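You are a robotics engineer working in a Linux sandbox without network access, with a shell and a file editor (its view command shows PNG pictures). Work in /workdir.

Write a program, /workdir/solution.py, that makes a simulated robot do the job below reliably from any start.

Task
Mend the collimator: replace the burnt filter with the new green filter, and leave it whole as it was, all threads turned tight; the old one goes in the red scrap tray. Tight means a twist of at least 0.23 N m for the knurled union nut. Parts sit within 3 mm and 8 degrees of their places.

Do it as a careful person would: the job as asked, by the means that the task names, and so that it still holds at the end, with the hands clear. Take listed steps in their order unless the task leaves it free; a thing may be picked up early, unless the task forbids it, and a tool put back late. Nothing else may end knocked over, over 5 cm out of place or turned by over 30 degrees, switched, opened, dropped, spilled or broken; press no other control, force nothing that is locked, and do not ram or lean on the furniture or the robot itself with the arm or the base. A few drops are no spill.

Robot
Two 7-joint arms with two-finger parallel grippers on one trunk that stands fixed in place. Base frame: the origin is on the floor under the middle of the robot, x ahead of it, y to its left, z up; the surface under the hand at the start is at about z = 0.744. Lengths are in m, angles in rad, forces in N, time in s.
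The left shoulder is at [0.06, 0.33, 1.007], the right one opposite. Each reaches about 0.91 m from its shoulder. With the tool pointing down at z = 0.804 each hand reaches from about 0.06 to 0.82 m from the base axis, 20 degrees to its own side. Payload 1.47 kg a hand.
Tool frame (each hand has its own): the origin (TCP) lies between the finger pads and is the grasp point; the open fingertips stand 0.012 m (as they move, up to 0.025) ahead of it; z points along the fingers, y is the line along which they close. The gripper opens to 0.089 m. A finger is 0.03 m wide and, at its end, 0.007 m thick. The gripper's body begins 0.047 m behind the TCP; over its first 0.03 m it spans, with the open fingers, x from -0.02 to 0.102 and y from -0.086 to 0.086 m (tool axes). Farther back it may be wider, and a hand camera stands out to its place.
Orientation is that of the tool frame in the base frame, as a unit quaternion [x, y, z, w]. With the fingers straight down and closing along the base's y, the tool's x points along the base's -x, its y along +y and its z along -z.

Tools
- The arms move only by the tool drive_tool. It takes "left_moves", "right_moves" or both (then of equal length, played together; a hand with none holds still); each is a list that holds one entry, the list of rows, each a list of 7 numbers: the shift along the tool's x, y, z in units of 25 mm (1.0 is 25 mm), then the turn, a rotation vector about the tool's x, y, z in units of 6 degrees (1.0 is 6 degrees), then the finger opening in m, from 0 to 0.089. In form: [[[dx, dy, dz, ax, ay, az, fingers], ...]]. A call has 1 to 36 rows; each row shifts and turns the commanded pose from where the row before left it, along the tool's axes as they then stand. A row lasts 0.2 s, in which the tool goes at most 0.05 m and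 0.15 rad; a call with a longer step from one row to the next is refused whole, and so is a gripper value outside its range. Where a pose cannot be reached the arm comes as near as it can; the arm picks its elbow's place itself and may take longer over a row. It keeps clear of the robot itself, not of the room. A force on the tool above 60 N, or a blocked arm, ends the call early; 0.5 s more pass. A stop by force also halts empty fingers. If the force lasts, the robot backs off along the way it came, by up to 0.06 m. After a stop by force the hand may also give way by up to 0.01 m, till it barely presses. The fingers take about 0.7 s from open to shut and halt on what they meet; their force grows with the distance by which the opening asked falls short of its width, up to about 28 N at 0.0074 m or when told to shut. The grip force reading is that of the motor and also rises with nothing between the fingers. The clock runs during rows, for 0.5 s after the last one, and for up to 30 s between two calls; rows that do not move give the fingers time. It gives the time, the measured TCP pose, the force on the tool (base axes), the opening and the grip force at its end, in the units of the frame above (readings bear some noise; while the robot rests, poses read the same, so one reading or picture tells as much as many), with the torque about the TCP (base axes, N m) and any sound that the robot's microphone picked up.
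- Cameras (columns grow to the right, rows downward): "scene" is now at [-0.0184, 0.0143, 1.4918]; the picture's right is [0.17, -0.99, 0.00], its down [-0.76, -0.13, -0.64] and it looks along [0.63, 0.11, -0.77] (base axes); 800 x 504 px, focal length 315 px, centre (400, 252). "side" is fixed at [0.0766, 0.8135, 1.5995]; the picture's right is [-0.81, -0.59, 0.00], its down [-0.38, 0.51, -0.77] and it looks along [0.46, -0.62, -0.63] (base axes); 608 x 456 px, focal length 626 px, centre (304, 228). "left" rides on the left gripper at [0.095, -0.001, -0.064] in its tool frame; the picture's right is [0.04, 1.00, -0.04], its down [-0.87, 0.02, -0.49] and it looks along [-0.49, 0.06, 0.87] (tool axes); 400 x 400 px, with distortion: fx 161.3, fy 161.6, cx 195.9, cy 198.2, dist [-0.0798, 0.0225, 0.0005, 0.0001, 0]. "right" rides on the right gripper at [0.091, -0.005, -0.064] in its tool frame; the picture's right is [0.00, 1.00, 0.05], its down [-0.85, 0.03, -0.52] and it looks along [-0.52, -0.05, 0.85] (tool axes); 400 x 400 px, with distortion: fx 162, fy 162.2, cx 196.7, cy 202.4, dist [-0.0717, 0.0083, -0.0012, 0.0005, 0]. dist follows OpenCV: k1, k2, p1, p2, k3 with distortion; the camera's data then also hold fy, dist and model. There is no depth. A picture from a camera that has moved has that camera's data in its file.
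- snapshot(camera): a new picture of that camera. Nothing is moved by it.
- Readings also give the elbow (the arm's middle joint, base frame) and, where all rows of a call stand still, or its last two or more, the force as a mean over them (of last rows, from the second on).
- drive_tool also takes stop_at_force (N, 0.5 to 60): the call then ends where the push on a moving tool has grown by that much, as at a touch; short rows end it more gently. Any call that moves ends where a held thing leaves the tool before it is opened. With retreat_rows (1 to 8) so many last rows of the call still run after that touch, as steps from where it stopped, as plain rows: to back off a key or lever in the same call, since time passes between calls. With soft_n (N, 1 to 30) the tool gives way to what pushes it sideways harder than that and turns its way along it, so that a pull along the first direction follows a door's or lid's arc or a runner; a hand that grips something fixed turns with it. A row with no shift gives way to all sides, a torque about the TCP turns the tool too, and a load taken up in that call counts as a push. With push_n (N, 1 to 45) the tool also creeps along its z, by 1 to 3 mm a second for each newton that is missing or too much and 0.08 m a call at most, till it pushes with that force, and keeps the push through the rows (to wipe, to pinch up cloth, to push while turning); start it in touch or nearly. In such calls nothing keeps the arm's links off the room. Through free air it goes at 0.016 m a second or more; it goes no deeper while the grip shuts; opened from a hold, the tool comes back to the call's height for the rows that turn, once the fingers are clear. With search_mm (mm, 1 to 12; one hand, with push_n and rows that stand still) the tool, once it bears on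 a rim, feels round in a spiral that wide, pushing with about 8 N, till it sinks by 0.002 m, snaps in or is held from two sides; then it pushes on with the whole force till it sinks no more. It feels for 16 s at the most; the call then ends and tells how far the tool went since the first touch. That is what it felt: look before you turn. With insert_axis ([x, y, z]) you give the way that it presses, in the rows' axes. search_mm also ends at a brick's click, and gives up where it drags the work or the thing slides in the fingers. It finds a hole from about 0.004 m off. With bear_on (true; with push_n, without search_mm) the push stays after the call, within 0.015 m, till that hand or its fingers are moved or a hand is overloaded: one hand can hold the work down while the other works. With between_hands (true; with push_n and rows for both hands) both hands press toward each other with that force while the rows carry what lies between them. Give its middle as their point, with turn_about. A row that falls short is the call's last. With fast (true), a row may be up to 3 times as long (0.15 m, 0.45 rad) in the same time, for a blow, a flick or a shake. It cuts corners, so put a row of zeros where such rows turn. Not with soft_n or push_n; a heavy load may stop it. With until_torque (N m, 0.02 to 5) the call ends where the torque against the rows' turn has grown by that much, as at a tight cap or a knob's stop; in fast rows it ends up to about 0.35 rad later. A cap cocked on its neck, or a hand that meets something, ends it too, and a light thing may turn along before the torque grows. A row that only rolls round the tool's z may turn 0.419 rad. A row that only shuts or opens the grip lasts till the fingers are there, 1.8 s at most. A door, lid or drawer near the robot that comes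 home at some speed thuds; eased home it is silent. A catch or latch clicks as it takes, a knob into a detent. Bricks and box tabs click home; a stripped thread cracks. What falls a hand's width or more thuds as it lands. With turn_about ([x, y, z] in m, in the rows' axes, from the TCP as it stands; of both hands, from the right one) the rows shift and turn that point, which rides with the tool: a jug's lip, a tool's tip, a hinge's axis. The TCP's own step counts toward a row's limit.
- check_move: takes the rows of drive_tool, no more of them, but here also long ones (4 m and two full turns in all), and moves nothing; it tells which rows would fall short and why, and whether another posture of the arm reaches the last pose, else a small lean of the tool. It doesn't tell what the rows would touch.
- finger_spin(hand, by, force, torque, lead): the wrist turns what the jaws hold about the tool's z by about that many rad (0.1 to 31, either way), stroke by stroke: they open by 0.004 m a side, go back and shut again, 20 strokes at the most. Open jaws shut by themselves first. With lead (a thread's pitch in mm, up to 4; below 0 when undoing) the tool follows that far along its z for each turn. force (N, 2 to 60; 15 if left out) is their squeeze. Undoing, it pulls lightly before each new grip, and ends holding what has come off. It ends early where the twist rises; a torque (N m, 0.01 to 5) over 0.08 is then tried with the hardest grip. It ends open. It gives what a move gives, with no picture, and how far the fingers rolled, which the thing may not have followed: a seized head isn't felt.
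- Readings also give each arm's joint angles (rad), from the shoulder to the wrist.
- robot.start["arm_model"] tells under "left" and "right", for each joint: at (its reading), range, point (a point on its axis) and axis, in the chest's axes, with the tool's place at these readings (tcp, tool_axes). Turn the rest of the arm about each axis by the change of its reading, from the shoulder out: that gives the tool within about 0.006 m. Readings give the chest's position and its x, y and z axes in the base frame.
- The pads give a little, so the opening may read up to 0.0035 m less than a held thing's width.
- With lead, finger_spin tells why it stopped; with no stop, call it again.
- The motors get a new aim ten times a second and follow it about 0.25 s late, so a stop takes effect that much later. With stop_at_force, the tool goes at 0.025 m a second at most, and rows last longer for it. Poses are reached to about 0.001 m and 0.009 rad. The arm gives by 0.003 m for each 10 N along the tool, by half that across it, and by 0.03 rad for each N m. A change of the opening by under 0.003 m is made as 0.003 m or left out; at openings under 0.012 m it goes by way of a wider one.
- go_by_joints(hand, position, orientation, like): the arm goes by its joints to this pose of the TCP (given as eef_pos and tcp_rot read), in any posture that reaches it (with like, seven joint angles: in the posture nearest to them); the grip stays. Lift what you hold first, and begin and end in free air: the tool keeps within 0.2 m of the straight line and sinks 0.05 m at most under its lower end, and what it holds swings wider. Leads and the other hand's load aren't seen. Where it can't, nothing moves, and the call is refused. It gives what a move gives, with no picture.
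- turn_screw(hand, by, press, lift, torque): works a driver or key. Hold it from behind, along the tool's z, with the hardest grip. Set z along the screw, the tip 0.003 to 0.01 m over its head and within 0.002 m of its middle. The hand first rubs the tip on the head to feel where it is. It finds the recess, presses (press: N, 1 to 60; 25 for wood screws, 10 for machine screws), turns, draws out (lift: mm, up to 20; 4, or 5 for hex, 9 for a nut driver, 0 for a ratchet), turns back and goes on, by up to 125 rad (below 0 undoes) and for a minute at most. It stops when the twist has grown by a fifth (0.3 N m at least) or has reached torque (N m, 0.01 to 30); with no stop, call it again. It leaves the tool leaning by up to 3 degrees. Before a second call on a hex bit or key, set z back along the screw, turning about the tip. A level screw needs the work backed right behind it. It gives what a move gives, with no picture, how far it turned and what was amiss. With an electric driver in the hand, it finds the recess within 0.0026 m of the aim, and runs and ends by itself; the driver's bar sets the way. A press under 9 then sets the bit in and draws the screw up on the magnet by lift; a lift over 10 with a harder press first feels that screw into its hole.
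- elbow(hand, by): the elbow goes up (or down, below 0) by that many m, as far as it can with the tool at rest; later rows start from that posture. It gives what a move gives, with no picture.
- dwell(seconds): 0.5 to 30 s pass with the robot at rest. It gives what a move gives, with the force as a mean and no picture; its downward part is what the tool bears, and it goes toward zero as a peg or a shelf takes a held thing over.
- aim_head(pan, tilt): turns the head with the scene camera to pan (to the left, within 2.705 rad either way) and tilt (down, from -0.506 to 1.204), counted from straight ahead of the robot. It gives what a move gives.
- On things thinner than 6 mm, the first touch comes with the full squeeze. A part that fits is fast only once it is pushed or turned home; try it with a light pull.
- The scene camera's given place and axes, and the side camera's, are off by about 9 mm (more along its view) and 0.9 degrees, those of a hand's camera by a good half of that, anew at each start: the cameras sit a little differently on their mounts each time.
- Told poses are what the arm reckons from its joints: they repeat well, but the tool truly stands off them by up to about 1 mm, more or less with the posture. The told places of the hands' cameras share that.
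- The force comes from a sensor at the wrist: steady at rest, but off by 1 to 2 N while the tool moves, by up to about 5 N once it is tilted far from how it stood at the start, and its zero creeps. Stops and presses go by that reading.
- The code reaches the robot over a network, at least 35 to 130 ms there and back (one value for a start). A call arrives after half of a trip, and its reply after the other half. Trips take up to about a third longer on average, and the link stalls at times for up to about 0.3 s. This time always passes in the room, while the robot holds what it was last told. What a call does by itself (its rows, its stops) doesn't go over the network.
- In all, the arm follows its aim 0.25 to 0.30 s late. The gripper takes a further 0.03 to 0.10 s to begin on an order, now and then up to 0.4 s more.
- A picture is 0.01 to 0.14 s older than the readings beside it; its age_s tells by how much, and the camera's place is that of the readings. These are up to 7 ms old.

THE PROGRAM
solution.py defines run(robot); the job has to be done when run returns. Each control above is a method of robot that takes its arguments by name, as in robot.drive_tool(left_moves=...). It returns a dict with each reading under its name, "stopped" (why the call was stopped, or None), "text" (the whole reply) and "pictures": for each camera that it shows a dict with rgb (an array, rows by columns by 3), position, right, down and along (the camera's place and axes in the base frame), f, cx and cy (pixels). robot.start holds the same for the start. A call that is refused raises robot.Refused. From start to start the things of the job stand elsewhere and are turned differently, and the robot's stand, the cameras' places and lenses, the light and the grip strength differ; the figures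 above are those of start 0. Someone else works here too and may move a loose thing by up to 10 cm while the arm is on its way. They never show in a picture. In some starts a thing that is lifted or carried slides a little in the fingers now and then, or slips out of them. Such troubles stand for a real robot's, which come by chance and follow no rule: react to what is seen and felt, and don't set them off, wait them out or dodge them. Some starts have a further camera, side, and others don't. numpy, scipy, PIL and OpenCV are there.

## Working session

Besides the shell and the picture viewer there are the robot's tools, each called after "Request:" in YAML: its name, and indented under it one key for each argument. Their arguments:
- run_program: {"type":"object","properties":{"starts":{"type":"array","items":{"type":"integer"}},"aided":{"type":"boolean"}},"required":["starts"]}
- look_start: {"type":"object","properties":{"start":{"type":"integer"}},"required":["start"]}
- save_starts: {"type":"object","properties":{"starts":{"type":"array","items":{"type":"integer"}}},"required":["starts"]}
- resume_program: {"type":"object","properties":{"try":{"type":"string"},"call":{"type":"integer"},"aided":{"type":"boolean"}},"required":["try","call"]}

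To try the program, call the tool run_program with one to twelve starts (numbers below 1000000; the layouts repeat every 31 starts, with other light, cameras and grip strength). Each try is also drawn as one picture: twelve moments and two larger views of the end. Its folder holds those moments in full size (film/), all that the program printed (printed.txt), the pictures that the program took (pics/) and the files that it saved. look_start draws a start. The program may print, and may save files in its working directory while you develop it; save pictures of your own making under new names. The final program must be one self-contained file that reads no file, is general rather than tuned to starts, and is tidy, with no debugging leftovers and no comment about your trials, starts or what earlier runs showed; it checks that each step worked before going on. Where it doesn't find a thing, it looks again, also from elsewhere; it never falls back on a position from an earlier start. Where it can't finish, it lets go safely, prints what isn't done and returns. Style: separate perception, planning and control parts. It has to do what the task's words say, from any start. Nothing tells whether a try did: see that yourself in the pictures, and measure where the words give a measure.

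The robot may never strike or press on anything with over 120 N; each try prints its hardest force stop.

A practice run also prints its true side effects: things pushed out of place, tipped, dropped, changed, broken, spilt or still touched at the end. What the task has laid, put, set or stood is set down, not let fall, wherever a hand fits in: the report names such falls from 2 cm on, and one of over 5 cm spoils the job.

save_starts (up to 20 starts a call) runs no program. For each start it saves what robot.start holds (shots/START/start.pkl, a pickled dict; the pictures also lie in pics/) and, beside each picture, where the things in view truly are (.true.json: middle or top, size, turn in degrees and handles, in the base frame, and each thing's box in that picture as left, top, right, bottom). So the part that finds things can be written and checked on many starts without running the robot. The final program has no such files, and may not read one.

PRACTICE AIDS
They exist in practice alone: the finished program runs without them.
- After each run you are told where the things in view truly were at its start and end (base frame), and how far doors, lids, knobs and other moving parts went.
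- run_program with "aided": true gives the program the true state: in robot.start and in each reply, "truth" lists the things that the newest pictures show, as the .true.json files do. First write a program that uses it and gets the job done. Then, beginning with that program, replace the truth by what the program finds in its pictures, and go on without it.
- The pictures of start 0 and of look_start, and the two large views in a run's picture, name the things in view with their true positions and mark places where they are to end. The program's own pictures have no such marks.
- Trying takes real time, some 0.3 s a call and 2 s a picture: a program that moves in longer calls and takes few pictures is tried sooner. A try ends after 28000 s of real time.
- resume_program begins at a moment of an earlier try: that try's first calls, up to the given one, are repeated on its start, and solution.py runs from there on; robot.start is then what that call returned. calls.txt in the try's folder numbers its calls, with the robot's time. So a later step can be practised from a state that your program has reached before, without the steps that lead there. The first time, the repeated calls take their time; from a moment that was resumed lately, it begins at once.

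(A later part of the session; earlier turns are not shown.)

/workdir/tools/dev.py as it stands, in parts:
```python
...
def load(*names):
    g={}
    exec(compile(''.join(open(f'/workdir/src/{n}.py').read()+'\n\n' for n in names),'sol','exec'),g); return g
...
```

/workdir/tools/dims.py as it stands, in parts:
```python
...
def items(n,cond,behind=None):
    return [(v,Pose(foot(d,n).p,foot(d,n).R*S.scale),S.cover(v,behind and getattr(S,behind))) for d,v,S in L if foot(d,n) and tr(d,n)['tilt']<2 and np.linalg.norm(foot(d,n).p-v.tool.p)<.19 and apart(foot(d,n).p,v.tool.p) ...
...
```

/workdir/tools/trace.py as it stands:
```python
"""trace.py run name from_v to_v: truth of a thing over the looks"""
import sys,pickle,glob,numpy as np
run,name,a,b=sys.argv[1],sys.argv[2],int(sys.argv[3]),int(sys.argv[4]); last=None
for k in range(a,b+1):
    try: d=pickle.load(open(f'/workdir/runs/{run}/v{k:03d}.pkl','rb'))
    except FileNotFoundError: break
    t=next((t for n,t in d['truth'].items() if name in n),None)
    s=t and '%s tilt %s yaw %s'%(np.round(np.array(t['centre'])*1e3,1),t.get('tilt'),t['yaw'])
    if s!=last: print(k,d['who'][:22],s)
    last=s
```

View /workdir/runs/013_start17/film.png

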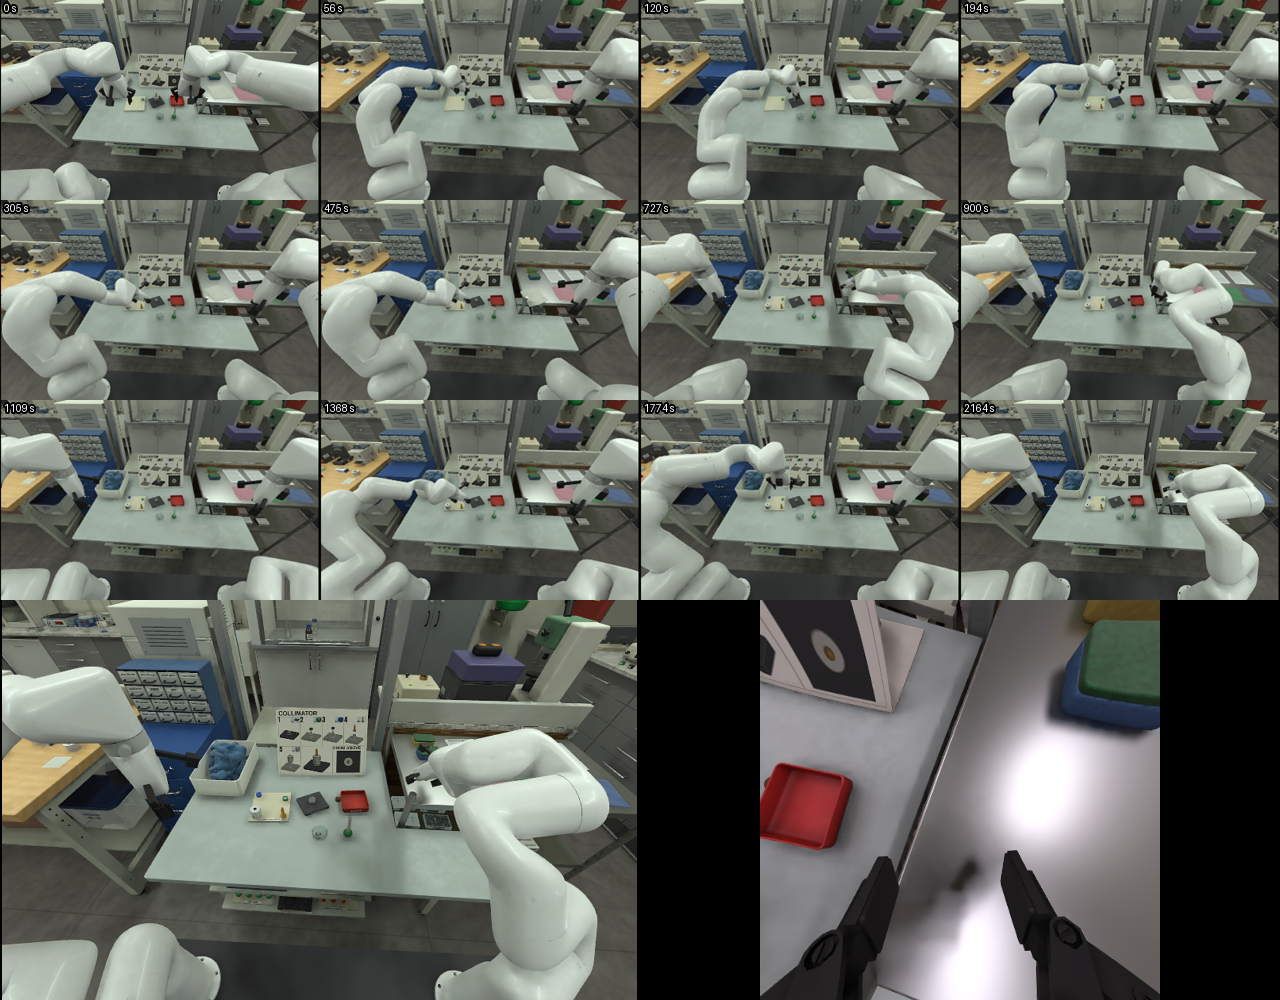

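```bash
cd /workdir && for s in 13 19; do echo == $s; grep -n "STAGED\|^! \|^> [psd][ie][^r]\|^> search" runs/013_start$s/log.txt | cut -c1-130 | head -36; done
```

```text
== 13
35:> search green filter
46:> pick union nut / service board
93:> deliver union nut / service board / service board
95:STAGED drop union nut [641.8  15.9 915.1]
97:! deliver: Mishap('staged union nut')
113:> search union nut
135:! search: Mishap("the right arm doesn't get to its pose")
151:> search union nut
184:! search: Mishap("the right arm doesn't get to its pose")
200:> search union nut
233:! search: Mishap("the right arm doesn't get to its pose")
249:> search union nut
283:! search: Mishap("the right arm doesn't get to its pose")
299:> search union nut
324:> pick collimator tube / service board
334:> deliver collimator tube / service board / service board
336:STAGED drop collimator tube [629.   88.2 865.2]
338:! deliver: Mishap('staged collimator tube')
355:> search collimator tube
365:> pick pinhole disc / service board
375:> deliver pinhole disc / service board / service board
377:STAGED drop pinhole disc [635.2  64.6 831.7]
379:! deliver: Mishap('staged pinhole disc')
397:> search pinhole disc
407:> pick burnt filter / scrap tray
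417:> deliver burnt filter / scrap tray / scrap tray
419:STAGED drop burnt filter [ 615.2 -117.   819.5]
421:! deliver: Mishap('staged burnt filter')
439:> search burnt filter
457:> pick green filter / service stand
461:! pick: Mishap("the right arm doesn't get to its pose")
477:> search green filter
490:> pick green filter / service stand
502:> deliver green filter / service stand / service stand
517:> pick pinhole disc / service stand
529:> deliver pinhole disc / service stand / service stand
== 19
35:> search green filter
46:> pick union nut / service board
116:> deliver union nut / service board / service board
118:STAGED drop union nut [710.7  91.2 902.8]
120:! deliver: Mishap('staged union nut')
137:> search union nut
159:> pick collimator tube / service board
169:> deliver collimator tube / service board / service board
171:STAGED drop collimator tube [547.  260.4 849.4]
173:! deliver: Mishap('staged collimator tube')
190:> search collimator tube
200:> pick pinhole disc / service board
210:> deliver pinhole disc / service board / service board
220:> pick burnt filter / scrap tray
230:> deliver burnt filter / scrap tray / scrap tray
232:STAGED drop burnt filter [697.7  26.9 834.9]
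234:! deliver: Mishap('staged burnt filter')
252:> search burnt filter
262:> pick burnt filter / scrap tray
272:> deliver burnt filter / scrap tray / scrap tray
282:> pick green filter / service stand
293:> deliver green filter / service stand / service stand
309:> pick pinhole disc / service stand
314:> search pinhole disc
324:> pick pinhole disc / service stand
335:> deliver pinhole disc / service stand / service stand
351:> pick collimator tube / service stand
361:! pick: Mishap('the collimator tube slipped out')
377:> search collimator tube
387:> pick collimator tube / service stand
397:> deliver collimator tube / service board / service stand
405:> search collimator tube
415:> pick collimator tube / service stand
427:> deliver collimator tube / service stand / service stand
442:> pick union nut / service stand
452:> deliver union nut / service board / service stand
```

```bash
cd /workdir && f(){ sed -n "$2p" runs/013_start$1/log.txt | sed -E 's/ +/ /g; s/\[ /[/g; s/\. / /g; s/\.\]/]/g' | cut -c1-190; }; f 13 113,135; echo ...; f 13 457,461; echo; grep -n "STAGED\|^! \|^> [psd][ie][^r]\|^> search" runs/013_start13/log.txt | cut -c1-110 | tail -n +37 | head -24;  python3 tools/trace.py 013_start13 'nut' 14 200 | head -20
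```

```text
> search union nut
D88 t175 r go<travel<look_over<likely_spots<search n14 p [543.3 -139.5 1039.2] e [-1.7 0.5 -0.8] er [1 -3 -6] roll -1.10 tilt 0.26 F [0.4 0.3 0.8] Tz -0.01 w 88.4 
V21 call89 look_over<likely_spots<search
D90 t177 r go<travel<look_over<likely_spots<search n6 p [545.3 20.6 1040.2] e [0.3 0.6 0.2] er [1 -1 -6] roll -1.23 tilt 0.26 F [0.5 0.4 0.2] Tz 0.00 w 88.4 
V22 call91 look_over<likely_spots<search
 S track service stand True share 0.96 moved [0.2 -0.4 0 ] err [0.4 -1.5 0.3] yaw -53.0
 S track service board True share 0.98 moved [-0.1 1.9 0 ] err [-0.2 -0.4 0.3] yaw -92.0
 S track scrap tray True share 0.93 moved [-0 -0.3 0 ] err [0.8 -0.7 0.3] yaw -99.0
D92 t182 r go<travel<look_round<search n10 p [595.7 6.9 875.9] e [0.2 0.2 -0.5] er [-5 -0 -0] roll -0.71 tilt 0.30 F [0.4 -0.2 0.5] Tz 0.02 w 70.4 
V23 call93 look_round<search
D94 t184 r go<travel<look_round<search n5 p [485.2 16.5 876.3] e [1.1 -0.1 -0.1] er [-1 -1 1] roll -1.83 tilt 0.60 F [0.5 0.3 0.4] Tz -0.01 w 70.4 
V24 call95 look_round<search
D96 t186 r go<travel<look_round<search n8 p [604.2 11.7 876.3] e [0.2 -0.3 -0.1] er [2 -1 -1] roll -2.30 tilt -0.00 F [0.1 0.2 0.4] Tz -0.01 w 70.4 
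V25 call97 look_round<search
 S inspect union nut False share 0.46 moved None 
D98 t190 r go<travel<look_round<search n8 p [641.8 -68.4 876.6] e [0.9 -0.3 0.2] er [4 -3 -1] roll -0.71 tilt 0.30 F [0.1 0 0.4] Tz 0.00 w 70.4 
V26 call99 look_round<search
D100 t192 r go<travel<look_round<search n5 p [587.3 -166.4 876.6] e [-0.3 0.1 0.2] er [4 2 1] roll 0.06 tilt 0.60 F [0.6 0.5 0.8] Tz 0.03 w 70.4 
V27 call101 look_round<search
D102 t194 r go<travel<look_round<search n11 p [565.4 13.9 876 ] e [1 -6.2 -0.4] er [3 27 55] roll -2.12 tilt 0.58 F [0.6 0.4 0.4] Tz -0.04 w 70.4 
D103 t195 r go<travel<look_round<search n2 p [565.4 13.8 876.2] e [1 -6.3 -0.2] er [4 27 58] roll -2.12 tilt 0.58 F [0.5 0.3 0.4] Tz -0.03 w 70.4 
D104 t196 r go<travel<look_round<search n2 p [565.4 13.8 876.1] e [1 -6.3 -0.3] er [4 27 58] roll -2.12 tilt 0.58 F [0.5 0.2 0.4] Tz -0.03 w 70.4 
! search: Mishap("the right arm doesn't get to its pose")
...
> pick green filter / service stand
D334 t542 r go<travel<reach_round n17 p [670.6 93.1 863.3] e [-4.7 -24.9 32.5] er [-30 120 -233] roll 0.37 tilt 0.45 F [-0.1 -0.5 0.8] Tz 0.00 w 43.6 
D335 t543 r go<travel<reach_round n3 p [670.6 93.9 861.1] e [-4.7 -24.1 30.3] er [-32 111 -215] roll 0.39 tilt 0.45 F [0.2 -0.2 0.7] Tz 0.02 w 43.6 
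D336 t544 r go<travel<reach_round n3 p [670.3 95.4 859.1] e [-5 -22.6 28.3] er [-30 100 -207] roll 0.40 tilt 0.45 F [0.2 0 0.5] Tz 0.02 w 43.6 
! pick: Mishap("the right arm doesn't get to its pose")

544:> pick collimator tube / service stand
554:> deliver collimator tube / service board / service stand
561:> search collimator tube
571:> pick collimator tube / service stand
581:> deliver collimator tube / service board / service stand
588:> search collimator tube
598:> pick collimator tube / service stand
608:> deliver collimator tube / service board / service stand
615:> search collimator tube
625:> pick collimator tube / service stand
635:> deliver collimator tube / service board / service stand
642:> search collimator tube
652:> pick collimator tube / service stand
662:> deliver collimator tube / service board / service stand
669:> search collimator tube
679:> pick collimator tube / service stand
689:> deliver collimator tube / service board / service stand
696:> search collimator tube
706:> pick collimator tube / service stand
716:> deliver collimator tube / service board / service stand
723:> search collimator tube
733:> pick collimator tube / service stand
743:> deliver collimator tube / service board / service stand
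750:> search collimator tube
14 look_round<search [678. -41. 801.] tilt 0 yaw -53.0
16 lift<unscrew [677. -43. 811.] tilt 0 yaw 98.0
17 look_round<take_stock None
```

```bash
cd /workdir && f(){ sed -n "$2p" runs/013_start$1/log.txt | sed -E 's/ +/ /g; s/\[ /[/g; s/\. / /g; s/\.\]/]/g' | cut -c1-190; }; grep -n "STAGED\|^! \|^> [psd][ie][^r]\|^> search" runs/013_start19/log.txt | cut -c1-110 | tail -n +37 | head -10; f 19 351,361; f 19 442,462;  python3 tools/trace.py 013_start19 'nut' 14 200 | head -20
```

```text
459:> search union nut
465:! search: Mishap("the left arm doesn't get to its pose")
472:! take_stock: Mishap("the left arm doesn't get to its pose")
479:! take_stock: Mishap("the left arm doesn't get to its pose")
486:! take_stock: Mishap("the left arm doesn't get to its pose")
493:! take_stock: Mishap("the left arm doesn't get to its pose")
500:! take_stock: Mishap("the left arm doesn't get to its pose")
507:! take_stock: Mishap("the left arm doesn't get to its pose")
514:! take_stock: Mishap("the left arm doesn't get to its pose")
521:! take_stock: Mishap("the left arm doesn't get to its pose")
> pick collimator tube / service stand
D249 t417 l go<travel<reach_round n14 p [520 319.2 808.6] e [-0.6 -0.1 -0.6] er [2 1 -0] roll -1.13 tilt 1.05 F [0 0 -0.3] Tz -0.06 w 30.1 
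V70 call250 sight<reach_round
 S follow collimator tube True share 0.96 moved [-0.3 0.4 0 ] err [-0.2 1.7 -0.9] lean 111/111
D251 t418 l go<reach_round n2 p [520.4 319.1 800.8] e [0.1 -0.6 -0.4] er [2 1 -0] roll -1.14 tilt 1.05 F [-0.2 0 -0.1] Tz -0.03 w 30.1 
D252 t420 l feel<reach_round n7 p [520.1 320.2 769 ] e [-0.1 0.1 -0.2] er [2 1 -0] roll -1.19 tilt 1.05 F [0.1 -0.5 -0.4] Tz -0.05 w 30.1 
D253 t422 l jaws<grip n1 p [520.1 320.2 769.1] e [-0.1 0 -0 ] er [-2 1 1] roll -1.19 tilt 1.05 F [-0.2 -0.7 -0.1] Tz -0.03 w 12.8 
V71 call254 lift
 S follow collimator tube True share 0.90 moved [0.2 -0.5 0 ] err [-0.1 1.2 -0.9] lean 111/110
D255 t423 l feel<lift n5 p [520.1 320.2 789.4] e [-0.1 -0 0.3] er [2 0 -1] roll -1.17 tilt 1.05 F [-0.2 0 -0.2] Tz -0.04 w 0.0 stopped in row 5 (left hand): the held thing left the tool; the
! pick: Mishap('the collimator tube slipped out')
> pick union nut / service stand
D310 t507 l go<travel<reach_round n11 p [691.8 233 818.8] e [-0 -0 -0.1] er [5 1 1] roll -1.99 tilt -0.45 F [-0.3 0.1 0.4] Tz 0.03 w 60.5 
V91 call311 sight<reach_round
 S follow union nut True share 0.71 moved [0.1 0.2 0 ] err [0.4 0.8 -0.4] lean 180/180
D312 t508 l go<reach_round n2 p [692.4 233 811.2] e [0.4 -0.2 0.3] er [2 1 0] roll -1.99 tilt -0.45 F [0.3 -0.1 -0.1] Tz 0.08 w 60.5 
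D313 t511 l feel<reach_round n8 p [691.8 233.5 772.5] e [0.2 0.1 1 ] er [2 1 0] roll -1.98 tilt -0.45 F [-0.1 -0.3 0.1] Tz 0.06 w 60.5 
D314 t512 l jaws<grip n1 p [691.8 233.6 772.7] e [0.1 0.2 0.9] er [-6 0 1] roll -1.98 tilt -0.44 F [0 -0.6 0 ] Tz 0.07 w 41.6 
V92 call315 lift
 S follow union nut True share 0.56 moved [-1 -2.6 0 ] err [-0.9 -1.6 -0.4] lean 180/180
D316 t514 l feel<lift n5 p [691.1 233.3 792.5] e [-0.6 -0.2 0.4] er [-3 -0 1] roll -1.99 tilt -0.44 F [0.4 -0.4 -1 ] Tz 0.09 w 41.6 
> deliver union nut / service board / service stand
D317 t520 l go<travel<bring_over n27 p [609.2 193.7 805.9] e [0.3 0.4 -0.4] er [4 -1 -6] roll -1.49 tilt 1.10 F [0 0 -0.9] Tz 0.06 w 41.6 
V93 call318 bring_over
D319 t522 l feel<touch_down<set_down n8 p [608.7 193 773.3] e [-0.1 -0.1 -1 ] er [2 -1 1] roll -1.28 tilt 1.10 F [-0.1 -0.2 -0.3] Tz 0.09 w 41.6 
D320 t525 l feel<touch_down<set_down n18 p [608.9 193.1 766.8] e [-0.1 -0.3 10.5] er [1 -1 2] roll -1.28 tilt 1.10 F [0.2 -0.5 0.3] Tz 0.12 w 41.6 stopped in row 10 (left hand): the force on
D321 t526 l jaws<release<set_down n1 p [608.9 193.2 766.8] e [0 0.1 0.1] er [1 -1 2] roll -1.28 tilt 1.10 F [0.1 -0.4 0 ] Tz 0.13 w 59.2 
D322 t527 l go<set_down n3 p [608.7 193.8 807.1] e [-0.2 0.6 0.5] er [1 -1 2] roll -1.26 tilt 1.10 F [0.2 -0.5 0.1] Tz 0.13 w 59.2 
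> search union nut
D323 t531 l go<travel<look_over<likely_spots<search n13 p [543.8 139.2 1040 ] e [-1.2 -0.8 0 ] er [10 -13 -1] roll -2.71 tilt 0.27 F [-0.3 -0.6 -0.1] Tz 0.04 w 88.8 
V94 call324 look_over<likely_spots<search
D325 t532 l go<travel<look_over<likely_spots<search n22 p [543.1 129.7 1039.5] e [-1.9 149.7 -0.5] er [108 -3 -357] roll -3.05 tilt 0.24 F [-0.2 -0.4 -0.4] Tz 0.04 w 88.8 
14 look_round<search [724.  68. 787.] tilt 0 yaw -92.0
16 lift<unscrew [725.  69. 800.] tilt 0 yaw 137.0
17 look_round<take_stock [691. 231. 757.] tilt 180 yaw -86.0
93 bring_over [625. 194. 807.] tilt 91 yaw 90.0
94 look_over<likely_spots [625. 194. 764.] tilt 90 yaw 94.0
```

```bash
cd /workdir && head -c 600 runs/013_start13/calls.txt; ls; ls tools runs | head -80; python3 - <<'E'
import pickle, numpy as np
np.set_printoptions(precision=3, suppress=True, linewidth=200)
s=pickle.load(open('shots/0/start.pkl','rb'))
for side in ('left','right'):
    m=s['arm_model'][side]
    for k,v in m.items(): print(side,k,np.array(v).tolist())
E
grep -rl "check_move" runs/*/solution.py | head
```

```text
1 2.8 s drive_tool
2 6.5 s drive_tool
3 6.6 s snapshot
4 8.6 s drive_tool
5 8.7 s snapshot
6 12.9 s drive_tool
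7 16.3 s drive_tool
8 16.4 s snapshot
9 18.4 s drive_tool
10 18.4 s snapshot
11 22.7 s drive_tool
12 22.7 s snapshot
13 24.9 s drive_tool
14 25.0 s snapshot
15 28.4 s drive_tool
16 28.5 s snapshot
17 33.4 s drive_tool
18 38.4 s drive_tool
19 38.5 s snapshot
20 40.3 s drive_tool
21 40.3 s snapshot
22 43.1 s drive_tool
23 43.2 s snapshot
24 50.1 s drive_tool
25 54.5 s drive_tool
26 54.6 s snapshot
27 56.6 s drive_tool
28 56.7 s snapshot
29 58.3 s drive_tool
30 58.4 s snapshot
31 60.8 s NOTES.md
pics
runs
shots
solution.py
src
start0
tmp
tools
runs:
003_start7
004_start7
005_start7
006_start7
008_start7
009_start7
010_start0
010_start1
010_start15
010_start16
010_start2
010_start20
010_start22
010_start23
010_start27
010_start36
010_start4
010_start9
011_start0
011_start1
011_start27
011_start7
012_start0
012_start10
012_start11
012_start12
012_start2
012_start3
012_start4
012_start5
012_start6
012_start7
012_start8
012_start9
013_start13
013_start14
013_start15
013_start16
013_start17
013_start18
013_start19
013_start20

tools:
ba.py
base.py
build.sh
col.py
collect.py
dev.py
dims.py
drops.py
e1.py
e2.py
e3.py
e4.py
e5.py
e6.py
ed.py
fing.py
hook.py
lay.py
lg.sh
m.py
mock.py
mont.py
show.py
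summ.py
t_map.py
t_survey.py
t_track.py
trace.py
left at [1.13307, -0.40335, -0.65677, 2.19772, -0.2515, 1.27723, -2.55185]
left range [[-3.05433, 3.05433], [-2.02458, 2.05949], [-3.05433, 3.05433], [-0.05236, 3.15905], [-3.05433, 3.05433], [-1.65806, 3.10669], [-3.05433, 3.05433]]
left point [[0.06, 0.33, 0.0], [0.06, 0.33, 0.0], [0.0112, 0.4342, 0.2695], [0.0565, 0.4131, 0.2858], [0.3577, 0.2346, 0.2591], [0.3577, 0.2346, 0.2591], [0.4209, 0.1921, 0.1622]]
left axis [[0.0, 0.0, -1.0], [0.9057, 0.4239, 0.0], [0.1664, -0.3555, -0.9198], [0.4792, 0.8444, -0.2397], [-0.7955, 0.5332, 0.2878], [0.5564, 0.8309, -0.0013], [-0.0006, 0.002, 1.0]]
left slides [False, False, False, False, False, False, False]
left tcp [0.421, 0.1918, 0.0124]
left tool_axes [[-1.0, 0.0002, -0.0006], [0.0002, 1.0, -0.002], [0.0006, -0.002, -1.0]]
right at [1.6544, -0.5318, -1.08263, 2.03924, -0.46949, 1.39207, -2.41554]
right range [[-3.05433, 3.05433], [-2.02458, 2.05949], [-3.05433, 3.05433], [-0.05236, 3.15905], [-3.05433, 3.05433], [-1.65806, 3.10669], [-3.05433, 3.05433]]
right point [[0.06, -0.33, 0.0], [0.06, -0.33, 0.0], [0.0724, -0.4781, 0.2525], [0.1168, -0.4531, 0.265], [0.4015, -0.2476, 0.2723], [0.4015, -0.2476, 0.2723], [0.4582, -0.1969, 0.1754]]
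right axis [[0.0, 0.0, 1.0], [-0.9965, -0.0834, 0.0], [0.0423, -0.5054, 0.8619], [-0.5309, 0.7194, 0.4479], [0.7361, 0.6533, -0.1769], [-0.6634, 0.7483, 0.0029], [-0.0013, 0.0027, -1.0]]
right slides [False, False, False, False, False, False, False]
right tcp [0.458, -0.1965, 0.0256]
right tool_axes [[-1.0, 0.0008, 0.0013], [0.0008, 1.0, 0.0027], [-0.0013, 0.0027, -1.0]]
runs/005_start7/solution.py
```

```bash
cd /workdir && grep -n "check_move" -B3 -A6 runs/005_start7/solution.py | head -40; head -c 1500 runs/005_start7/printed.txt; f(){ sed -n "$2p" runs/013_start$1/log.txt | sed -E 's/ +/ /g; s/\[ /[/g; s/\. / /g; s/\.\]/]/g' | cut -c1-190; }; echo; f 13 544,570;  python3 tools/trace.py 013_start13 'tube' 14 300 | head -20
```

```text
72-    L.move([c[0],c[1],top+0.04],down(0),grip=0.06); L.show()
73-    L.move([c[0],c[1],top-0.043],step=0.02); L.show()
74-    for kw in ({},{'fast':True}):
75:        try: print(robot.check_move(left_moves=[[[0,0,0.01,0,0,-3.8,0.06]]*3])['text'][-300:])
76-        except robot.Refused as e: print('ref',e)
77-    fast={}
78-    try: L.roll(0.8,0.0002); L.show('roll with dz')
79-    except robot.Refused as e: print('ref',e); fast={'fast':True}
80-    for i in range(7):
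81-        L.roll(-2.7-L.g('joint angles')[6]); L.show('back')
R t 2.2 rt 2 p [ 0.3494 -0.3503  1.0504] e [-0.6 -0.3  0.4] yaw -0.0 z [0. 0.] F [0.  0.3 0. ] T [-0.04  0.    0.  ] w 0.0888 ff 0.1 q [-0.421 -2.902] 
 t 5.2 rt 5 p [0.5975 0.0164 0.9114] e [ 0.5 -0.6  1.4] yaw -0.2 z [-2.  4.] F [ 0.  -0.2  0.2] T [ 0.03  0.01 -0.01] w 0.06 ff 0.1 q [-0.182 -2.677] 
 t 7.6 rt 7 p [0.5971 0.0165 0.827 ] e [ 0.1 -0.5  0. ] yaw -0.2 z [-2.  4.] F [ 0.3 -0.1  0.1] T [ 0.02  0.04 -0.01] w 0.06 ff 0.1 q [-0.187 -2.697] 
every row is in reach
every row is in reach
roll with dz t 8.7 rt 8 p [0.5969 0.0167 0.8269] e [-0.1 -0.3 -0.3] yaw 46.1 z [-3.  1.] F [-0.1  0.  -0.2] T [ 0.   -0.01 -0.01] w 0.06 ff 0.1 q [-0.344 -1.963] 
back t 9.7 rt 9 p [0.5969 0.0161 0.8273] e [-0.1 -0.9  0.1] yaw 3.6 z [-0.  4.] F [-0.3  0.  -0.1] T [ 0.   -0.04  0.  ] w 0.06 ff 0.0 q [-0.178 -2.627] 
grip t 10.9 rt 12 p [0.5971 0.0169 0.8275] e [ 0.1 -0.1  0.3] yaw 3.6 z [-0.  4.] F [-0.6  1.9  0.6] T [ 0.02  0.   -0.04] w 0.0444 ff 28.3 q [-0.18  -2.627] 
  turn t 12.5 rt 19 p [0.5961 0.0177 0.8281] e [-0.9  0.7  0.5] yaw 107.0 z [-3.  2.] F [-3.3  3.5  1.6] T [-0.01 -0.06 -0.05] w 0.0444 ff 28.1 q [-0.518 -0.977] 
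  turn t 14.1 rt 26 p [0.5959 0.0165 0.8284] e [-1.1 -0.5  0.3] yaw -149.9 z [-1.  4.] F [-2.8  3.8  1.2] T [-0.04 -0.06 -0.04] w 0.0444 ff 28.1 q [-0.846  0.675] 
  turn t 15.7 rt 32 p [0.5967 0.0167 0.8288] e [-0.3 -0.3  0.3] yaw -46.9 z [-1.  3.] F [-0.2  0.9  0.1] T [0.03 0.   0.02] w 0.0444 ff 27.6 q [-1.101  2.368] 
pull t 16.9 rt 35 p [0.5967 0.0167 0.82
> pick collimator tube / service stand
D387 t622 l go<travel<reach_round n9 p [690.7 96.2 823.2] e [-0.2 -0.1 -0.6] er [-2 2 -2] roll 0.49 tilt -0.00 F [0 -0.1 -0.1] Tz -0.01 w 29.6 
V131 call388 sight<reach_round
 S follow collimator tube True share 0.98 moved [-1.6 -0 0 ] err [9.5 138.9 -68.4] lean 100/0
D389 t623 l go<reach_round n2 p [689.3 96.4 815.8] e [-0 0.1 0 ] er [-2 2 -2] roll 0.49 tilt -0.00 F [0.1 -0.2 0.1] Tz -0.01 w 29.6 
D390 t625 l feel<reach_round n7 p [689.6 96.3 783.4] e [0.3 0.1 -0.4] er [-2 2 -2] roll 0.49 tilt -0.00 F [0.2 -0.2 -0.1] Tz -0.01 w 29.6 
D391 t626 l jaws<grip n1 p [689.6 96.3 783.3] e [0.2 0 -0.4] er [-2 1 -1] roll 0.49 tilt -0.00 F [0.3 -0.4 0 ] Tz 0.00 w 12.4 
V132 call392 lift
 S follow collimator tube True share 0.95 moved [-0.9 -0.1 0 ] err [8.6 138.8 -68.4] lean 100/0
D393 t628 l feel<lift n5 p [689.3 96.9 803.1] e [-0.2 0.6 -0.5] er [-1 1 -1] roll 0.49 tilt -0.00 F [0.3 0 -0.9] Tz -0.01 w 12.4 
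> deliver collimator tube / service board / service stand
D394 t632 l go<travel<bring_over n14 p [628.4 138.3 837.3] e [0.1 -0.3 0.4] er [5 2 2] roll 1.06 tilt 1.10 F [-1.4 -0.1 -1.7] Tz 0.01 w 12.4 
V133 call395 bring_over
D396 t634 l feel<touch_down<set_down n9 p [628.4 138.5 805 ] e [0 -0.3 0.1] er [5 2 2] roll 1.08 tilt 1.10 F [-1.4 0 -1.9] Tz -0.01 w 12.4 
D397 t638 l feel<touch_down<set_down n19 p [628.4 138.2 794.7] e [0.1 -0.6 7.8] er [4 -3 4] roll 1.08 tilt 1.10 F [-1.3 -0.2 -0.4] Tz 0.00 w 12.4 stopped in row 15 (left hand): the force on 
D398 t639 l jaws<release<set_down n1 p [628.4 138.3 794.6] e [0 0.1 0 ] er [3 -2 3] roll 1.08 tilt 1.10 F [-1.8 -0.2 -1 ] Tz 0.02 w 30.0 
D399 t640 l go<set_down n3 p [628.3 138.9 834.8] e [-0.1 0.7 0.3] er [2 -2 2] roll 1.03 tilt 1.10 F [-1.6 -0.3 -1.3] Tz 0.02 w 30.0 
> search collimator tube
D400 t642 l go<travel<overlook<likely_spots<search n9 p [612.8 147.9 910.4] e [-0.2 0.4 1.1] er [-2 -3 -1] roll -0.01 tilt 0.45 F [-0.6 0 -0.2] Tz 0.01 w 88.8 
V134 call401 overlook<likely_spots<search
D402 t644 l go<travel<look_round<search n6 p [656.2 141.3 873.8] e [-0.4 -0.2 -1 ] er [-3 -3 -1] roll -0.79 tilt 0.30 F [-0.3 0.2 -0.2] Tz 0.00 w 69.6 
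V135 call403 look_round<search
D404 t646 l go<travel<look_round<search n6 p [542.3 135.6 875.2] e [-0.4 0.2 0.4] er [3 1 -3] roll 1.29 tilt 0.60 F [-0.7 -0.2 -0.5] Tz 0.01 w 69.6 
V136 call405 look_round<search
D406 t649 l go<travel<look_round<search n8 p [617.3 22.2 874.2] e [-0.3 -0.2 -0.6] er [2 4 -0] roll 1.87 tilt 0.60 F [-0.4 -0.8 -0.2] Tz -0.02 w 69.6 
V137 call407 look_round<search
 S inspect collimator tube True share 0.86 moved None err [-13 172.1 -68.9] lean 98/0
14 look_round<search [678. -41. 835.] tilt 0 yaw -53.0
16 lift<unscrew [677. -43. 835.] tilt 0 yaw -54.0
17 look_round<take_stock None
```

```bash
cd /workdir && cat tools/dev.py tools/show.py; f(){ sed -n "$2p" runs/013_start$1/log.txt | sed -E 's/ +/ /g; s/\[ /[/g; s/\. / /g; s/\.\]/]/g' | cut -c1-190; }; grep -n "STAGED\|^! \|^> [psd][ie][^r]\|^> search" runs/013_start20/log.txt | cut -c1-70 | sed 's/service //g; s/collimator //' | paste -sd' ' | cut -c1-3000
```

```text
import pickle,glob,sys,numpy as np,cv2
np.set_printoptions(precision=2,suppress=True,linewidth=200)
def load(*names):
    g={}
    exec(compile(''.join(open(f'/workdir/src/{n}.py').read()+'\n\n' for n in names),'sol','exec'),g); return g
def sheet(ims,cols,out='a'):
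    h=max(i.shape[0] for i in ims);w=max(i.shape[1] for i in ims)
    M=np.zeros((h*((len(ims)+cols-1)//cols),w*cols,3),np.uint8)
    for k,i in enumerate(ims): M[k//cols*h:k//cols*h+i.shape[0],k%cols*w:k%cols*w+i.shape[1]]=i if i.ndim==3 else i[...,None]
    cv2.imwrite(f'/workdir/tmp/{out}.png',M[...,::-1])
def zoom(rgb,c,half,k,pts=(),label='',gamma=1):
    hx,hy=half if hasattr(half,'__len__') else (half,half)
    A=np.array([[k,0,-(c[0]-hx)*k],[0,k,-(c[1]-hy)*k]],float)
    if gamma!=1: rgb=(255*(rgb/255.)**gamma).astype(np.uint8)
    im=cv2.warpAffine(rgb,A,(int(2*hx*k),int(2*hy*k)),flags=cv2.INTER_CUBIC)
    for P,col in pts:
        for p in np.reshape(P,(-1,2)):
            if np.isfinite(p).all(): cv2.circle(im,tuple(np.round((A[:,:2]@p+A[:,2])*16).astype(int)),12,col,-1,cv2.LINE_AA,4)
    cv2.putText(im,label,(2,11),0,0.4,(255,255,0))
    return im
def saved(G,run,k):
    d=pickle.load(open(f'/workdir/runs/{run}/v{k:03d}.pkl' if isinstance(k,int) else k,'rb')); d['rgb']=cv2.imdecode(d['rgb'],1); rgb=d['rgb']
    v=G['View'](d,G['Pose'](d['tcp'],d['R']),d['w'],d['mount']); S=G['Scene'](); st=d['state']; S.table,S.scale,S.strangers=st['table'],st['scale'],st['strangers']
    for t in S.parts+S.slabs:
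        p,sz=st['things'][t.name]; t.pose=p and G['Pose'](*p)
        if sz is not None: t.size=sz
        else: t.resize(S.scale)
    S.stack=[p for n in st['stack'] for p in S.parts if p.name==n]; d['u8']=rgb
    return d,v,S
def tr(d,name): return next((t for k,t in d['truth'].items() if name in k),None)
"""show.py run:v[:thing[:half]] ... -> tmp/a.png ; outlines of the program's estimate"""
import sys; sys.path.insert(0,'/workdir/tools')
from dev import *
G=load('geo','vis','things'); ims=[]
for a in sys.argv[1:]:
    f=a.split(':'); d,v,S=saved(G,f[0] if '_' in f[0] else None,int(f[1])); pts=[]; c=(200,200); h=200
    if len(f)>2:
        t=[t for t in S.parts+S.slabs if f[2] in t.name][0]; T=tr(d,t.name); h=int(f[3]) if len(f)>3 else 50
        c=v.project(np.array(T['centre'])) if h<200 else c
        if t.pose and len(f)<5:
            B=t.bodies(v,t.pose,None,v.hand()) if t in S.parts else [t.body(v,t.pose,t.size,S.cover(v))]
            pts=[(G['outline'](b)[1][::3],(255,0,255)) for b in B]
    ims.append(zoom(d['u8'],c,h,150/h,pts,a[4:],gamma=.8))
sheet(ims,min(4,len(ims)))
35:> search green filter 45:> pick union nut / board 86:> deliver union nut / board / board 88:STAGED drop union nut [598.1 -20.3 933.1] 90:! deliver: Mishap('staged union nut') 106:> search union nut 121:> pick tube / board 131:> deliver tube / board / board 133:STAGED drop tube [ 611.  -115.8  873.9] 135:! deliver: Mishap('staged tube') 152:> search tube 162:> pick pinhole disc / board 172:> deliver pinhole disc / board / board 183:> pick burnt filter / scrap tray 193:> deliver burnt filter / scrap tray / scrap tray 195:STAGED drop burnt filter [ 605.  -163.7  855.1] 197:! deliver: Mishap('staged burnt filter') 215:> search burnt filter 225:> pick burnt filter / scrap tray 229:> search burnt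 filter 239:> pick burnt filter / scrap tray 249:> deliver burnt filter / scrap tray / scrap tray 256:> search burnt filter 266:> pick green filter / stand 276:> deliver green filter / stand / stand 291:> pick pinhole disc / stand 301:> deliver pinhole disc / stand / stand 303:! deliver: Mishap('the pinhole disc slipped out') 319:> search pinhole disc 330:> pick pinhole disc / stand 340:> deliver pinhole disc / board / stand 351:> pick pinhole disc / stand 362:> deliver pinhole disc / stand / stand 377:> pick tube / stand 387:> deliver tube / board / stand 394:> search tube 404:> pick tube / stand 414:> deliver tube / board / stand 421:> search tube 431:> pick tube / stand 441:> deliver tube / board / stand 448:> search tube 458:> pick tube / stand 468:> deliver tube / board / stand 475:> search tube 485:> pick tube / stand 495:> deliver tube / board / stand 502:> search tube 512:> pick tube / stand 522:> deliver tube / board / stand 529:> search tube 539:> pick tube / stand 549:> deliver tube / board / stand 556:> search tube 566:> pick tube / stand 576:> deliver tube / board / stand 583:> search tube 593:> pick tube / stand 603:> deliver tube / board / stand 610:> search tube 620:> pick tube / stand 630:> deliver tube / board / stand 637:> search tube 647:> pick tube / stand 657:> deliver tube / board / stand 664:> search tube 674:> pick tube / stand 684:> deliver tube / board / stand 691:> search tube 701:> pick tube / stand 711:> deliver tube / board / stand 718:> search tube 728:> pick tube / stand 738:> deliver tube / board / stand 740:! deliver: Mishap('the tube slipped out') 756:> search tube 766:> pick tube / stand 776:> deliver tube / board / stand 783:> search tube 793:> pick tube / stand 804:> deliver tube / board / stand 811:> search tube 821:> pick tube / stand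 831:> deliver tube / board / stand 839:> search tube 849:> pick tube / stand 859:> deliver tube / board / stand 867:> search tube 877:> pick tube / stand 887:> deliver tube / board / stand 894:> search tube 904:> pick tube / stand 914:> deliver tube / board / stand 921:> search tube 931:> pick tube / stand 941:> deliver tube / board / stand 948:> search tube 958:> pick tube / stand 968:> deliver tube / board / stand 975:> search tube 985:> pick tube / stand 995:> deliver tube / board / s
```

```bash
cd /workdir && sed -n 377,520p runs/013_start20/log.txt | grep "jaws\|inspect\|follow" | sed -E 's/ +/ /g; s/\[ /[/g; s/\. / /g; s/\.\]/]/g; s/ e \[.*roll/ roll/; s/ F .* w/ w/' | cut -c1-120 | head -24; python3 tools/trace.py 013_start20 'tube' 75 110 | head -20; grep -h "slipped\|left the tool" runs/01[23]*/log.txt | cut -c1-60 | sort | uniq -c | sort -rn | head -0; for r in runs/01[123]*; do echo $r $(grep "^! [dp].*slipped" $r/log.txt | sed -E "s/! ([a-z]*).*the (.*) slipped.*/\1:\2;/"); done
```

```text
 S follow collimator tube True share 0.96 moved [0.1 -0.9 0 ] err [0.1 -0.2 -0.3] lean 124/123
D265 t425 l jaws<grip n1 p [635.1 -39.7 779.3] roll 1.64 tilt -0.30 w 13.6 
 S follow collimator tube True share 0.93 moved [0.6 -3.4 0 ] err [0.7 -1.7 -0.3] lean 125/124
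D272 t438 l jaws<release<set_down n1 p [597 16.3 796.9] roll -0.05 tilt 1.10 w 31.6 
 S inspect collimator tube True share 0.95 moved None err [0.6 0.7 0.1] lean 101/100
 S follow collimator tube True share 0.96 moved [-0.3 -0.3 0 ] err [0.4 0.4 0.1] lean 101/100
D286 t457 l jaws<grip n1 p [629.4 15.8 784.3] roll 0.02 tilt 0.00 w 14.0 
 S follow collimator tube True share 0.94 moved [-1.1 0.1 0 ] err [-0.7 0.8 0.1] lean 101/100
D293 t469 l jaws<release<set_down n1 p [592.7 13.8 799.8] roll 0.89 tilt 1.10 w 31.6 
 S inspect collimator tube True share 0.96 moved None err [0.2 0.6 0.2] lean 101/101
 S follow collimator tube True share 0.96 moved [-0.1 -0.6 0 ] err [0.1 0.1 0.2] lean 101/101
D307 t488 l jaws<grip n1 p [631.2 31.1 784.8] roll 0.40 tilt -0.00 w 13.6 
 S follow collimator tube True share 0.99 moved [-1.2 -0.4 0 ] err [-1 -0.5 0.2] lean 101/100
D314 t500 l jaws<release<set_down n1 p [593 12.8 800.1] roll 0.91 tilt 1.10 w 31.6 
 S inspect collimator tube True share 0.95 moved None err [0.6 0.7 0.4] lean 101/101
 S follow collimator tube True share 0.96 moved [-0.3 -0.5 0 ] err [0.4 0.2 0.4] lean 101/101
D328 t519 l jaws<grip n1 p [632.7 28.9 784.2] roll 0.37 tilt 0.00 w 13.6 
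 S follow collimator tube True share 0.97 moved [-1.4 -0.1 0 ] err [-0.8 -0.4 0.4] lean 101/101
D335 t530 l jaws<release<set_down n1 p [593.5 12.9 799.7] roll 0.92 tilt 1.10 w 31.6 
 S inspect collimator tube True share 0.94 moved None err [0 0.8 0.4] lean 101/101
 S follow collimator tube True share 0.96 moved [-0.1 -0.5 0 ] err [-0.1 0.3 0.4] lean 101/101
D349 t550 l jaws<grip n1 p [633.9 17.5 783.6] roll -0.10 tilt -0.00 w 13.6 
 S follow collimator tube True share 0.99 moved [-0.8 0.4 0 ] err [-0.9 0.4 0.4] lean 101/101
D356 t561 l jaws<release<set_down n1 p [593.3 13.7 799.4] roll 0.93 tilt 1.10 w 31.6 
75 look_round<search [636. -45. 770.] tilt 123 yaw 28.0
85 lift [636. -47. 770.] tilt 124 yaw 34.0
86 bring_over [603.  17. 830.] tilt 43 yaw -114.0
87 overlook<likely_spots< [626.  15. 768.] tilt 100 yaw -83.0
93 bring_over [605.  17. 829.] tilt 37 yaw -90.0
94 overlook<likely_spots< [628.  30. 768.] tilt 101 yaw -61.0
99 lift [628.  30. 768.] tilt 100 yaw -61.0
100 bring_over [605.  18. 830.] tilt 37 yaw -93.0
101 overlook<likely_spots< [629.  28. 768.] tilt 101 yaw -62.0
107 bring_over [605.  17. 831.] tilt 38 yaw -97.0
108 overlook<likely_spots< [631.  18. 768.] tilt 101 yaw -93.0
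runs/011_start0
runs/011_start1
runs/011_start27
runs/011_start7
runs/012_start0
runs/012_start10
runs/012_start11
runs/012_start12
runs/012_start2
runs/012_start3
runs/012_start4
runs/012_start5
runs/012_start6
runs/012_start7
runs/012_start8
runs/012_start9
runs/013_start13
runs/013_start14
runs/013_start15
runs/013_start16
runs/013_start17
runs/013_start18
runs/013_start19 pick:collimator tube;
runs/013_start20 deliver:pinhole disc; deliver:collimator tube; deliver:collimator tube; pick:collimator tube; pick:collimator tube;
```

```bash
cd /workdir && for r in runs/01[0123]*; do echo $r carries $(grep -c "feel<lift" $r/log.txt 2>/dev/null) : $(grep -h "slipped" $r/printed.txt | sed -E "s/.*the (.*) slipped.*/\1;/"); done 2>/dev/null | grep -v "carries  *0\? *:$"; grep -h "left the tool" runs/013_start20/log.txt runs/013_start19/log.txt runs/012*/log.txt | sed -E 's/ +/ /g; s/ e \[.*roll/ roll/; s/ F .* w/ w/' | cut -c1-130
```

```text
runs/011_start1 carries 12 :
runs/011_start27 carries 18 :
runs/011_start7 carries 10 :
runs/012_start0 carries 11 :
runs/012_start10 carries 12 :
runs/012_start11 carries 11 :
runs/012_start12 carries 15 : union nut;
runs/012_start2 carries 18 : union nut; union nut; union nut;
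runs/012_start3 carries 18 : green filter; union nut;
runs/012_start4 carries 6 : union nut;
runs/012_start5 carries 16 : pinhole disc;
runs/012_start6 carries 11 :
runs/012_start7 carries 13 :
runs/012_start8 carries 11 :
runs/012_start9 carries 16 : union nut;
runs/013_start13 carries 40 :
runs/013_start14 carries 5 :
runs/013_start15 carries 8 :
runs/013_start17 carries 10 :
runs/013_start18 carries 9 :
runs/013_start19 carries 21 : collimator tube;
runs/013_start20 carries 43 : pinhole disc; collimator tube; collimator tube; collimator tube; collimator tube;
D212 t341 r go<travel<bring_over n15 p [554.5 104.1 871.3] roll -0.80 tilt -0.00 w 0.0 stopped in row 4 (right hand): the held thi
D541 t828 l go<travel<bring_over n13 p [632. 23.9 809.5] roll 0.38 tilt 0.01 w 0.0 stopped in row 1 (left hand): the held thing le
D739 t1116 r go<travel<bring_over n12 p [630.9 17. 840.6] roll -0.43 tilt 0.08 w 0.0 stopped in row 4 (right hand): the held thing
D853 t1274 r feel<lift n5 p [626.3 16.5 804.3] roll -0.37 tilt -0.00 w 0.0 stopped in row 5 (right hand): the held thing left the 
D255 t423 l feel<lift n5 p [520.1 320.2 789.4] roll -1.17 tilt 1.05 w 0.0 stopped in row 5 (left hand): the held thing left the to
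D176 t307 r go<travel<bring_over n13 p [624.5 81.3 934.5] roll -0.06 tilt 0.17 w 0.0 stopped in row 6 (right hand): the held thing
D214 t362 l go<travel<bring_over n20 p [651.1 246.5 924.6] roll -1.77 tilt 0.17 w 0.0 stopped in row 6 (left hand): the held thing
D235 t401 l go<travel<bring_over n20 p [642.6 177.8 832.2] roll -0.65 tilt 1.10 w 12.3 stopped in row 20 (left hand): the held thi
D270 t466 l go<travel<bring_over n20 p [642.1 178.4 983.5] roll -0.56 tilt 1.10 w 0.0 stopped in row 12 (left hand): the held thin
D150 t288 l go<travel<bring_over n11 p [652.8 77.5 849. ] roll 0.14 tilt -0.00 w 0.0 stopped in row 7 (left hand): the held thing 
D237 t445 l go<travel<bring_over n18 p [701.6 177.9 932.7] roll -1.29 tilt 0.16 w 8.0 stopped in row 8 (left hand): the held thing
D282 t540 l go<travel<overlook<keep_sight<bring_over<lea n26 p [645.9 189.4 990.8] roll 1.28 tilt 0.59 w 0.0 stopped in row 18 (le
D69 t159 r feel<lift<unscrew n18 p [580. -46.5 865.6] roll 2.40 tilt -0.00 w 13.2 stopped in row 6 (right hand): the held thing le
D178 t323 l feel<lift n5 p [719.3 115.1 802. ] roll -0.10 tilt 0.34 w 0.0 stopped in row 5 (left hand): the held thing left the to
D291 t486 l go<travel<bring_over n16 p [521. 325.9 887.8] roll -0.30 tilt -0.00 w 0.0 stopped in row 4 (left hand): the held thing
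```

```bash
cd /workdir && sed -i "s/S.table,S.scale,S.strangers=st\['table'\],st\['scale'\],st\['strangers'\]/S.table,S.scale,S.strangers,S.nut_rise=st['table'],st['scale'],st['strangers'],st.get('rise',0)/" tools/dev.py; for s in 15 18; do echo == $s; awk '/> search union/{f=1} f' runs/013_start$s/log.txt | grep "inspect\|^V" | sed -E 's/ call.*look_(round|over).*/ \1/; s/ moved.*//; s/union nut//' | paste -sd' ' | sed 's/ \+/ /g' | cut -c1-700; python3 tools/trace.py 013_start$s nut 14 300 | tail -2; done; python3 tools/show.py 013_start15:21:nut:60 013_start15:22:nut:60 013_start15:23:nut:80 013_start15:24:nut:80 013_start15:25:nut:80  013_start18:21:nut:60 013_start18:22:nut:60 013_start18:23:nut:80 013_start18:24:nut:80 013_start18:25:nut:80
```

```text
== 15
V21 over V22 over V23 round V24 round V25 round S inspect False share 0.41 V26 round V27 round V28 round S inspect False share 0.37 V29 round V30 round V31 round S inspect False share 0.41 V32 round V33 round V34 round S inspect False share 0.36 V35 over V36 over V37 round V38 round V39 round S inspect False share 0.43 V40 round V41 round V42 round S inspect False share 0.35 V43 round V44 round V45 round S inspect False share 0.32 V46 over V47 over V48 round V49 round V50 round S inspect False share 0.42 V51 round V52 round V53 round S inspect False share 0.38 V54 round V55 round V56 round S inspect False share 0.36 V57 round V58 round V59 round S inspect False share 0.32 V60 over V61 over V
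16 lift<unscrew [706. -54. 806.] tilt 0 yaw -141.0
17 look_round<take_stock [639.  -1. 766.] tilt 90 yaw 177.0
== 18
V21 over V22 over V23 round V24 round V25 round S inspect False share 0.31 V26 round V27 round V28 round S inspect False share 0.36 V29 round V30 round V31 round S inspect False share 0.39 V32 round V33 round V34 round S inspect False share 0.26 V35 over V36 over V37 round V38 round V39 round S inspect False share 0.30 V40 over V41 over V42 round V43 round V44 round S inspect False share 0.31 V45 round V46 round V47 round S inspect False share 0.33 V48 round V49 round V50 round S inspect False share 0.33 V51 round V52 round V53 round S inspect False share 0.29 V54 over V55 over V56 round V57 round V58 round S inspect False share 0.31 V59 round V60 round V61 round S inspect False share 0.39
16 lift<unscrew [710.  59. 798.] tilt 0 yaw 70.0
17 look_round<take_stock [643. 135. 760.] tilt 76 yaw 13.0
```

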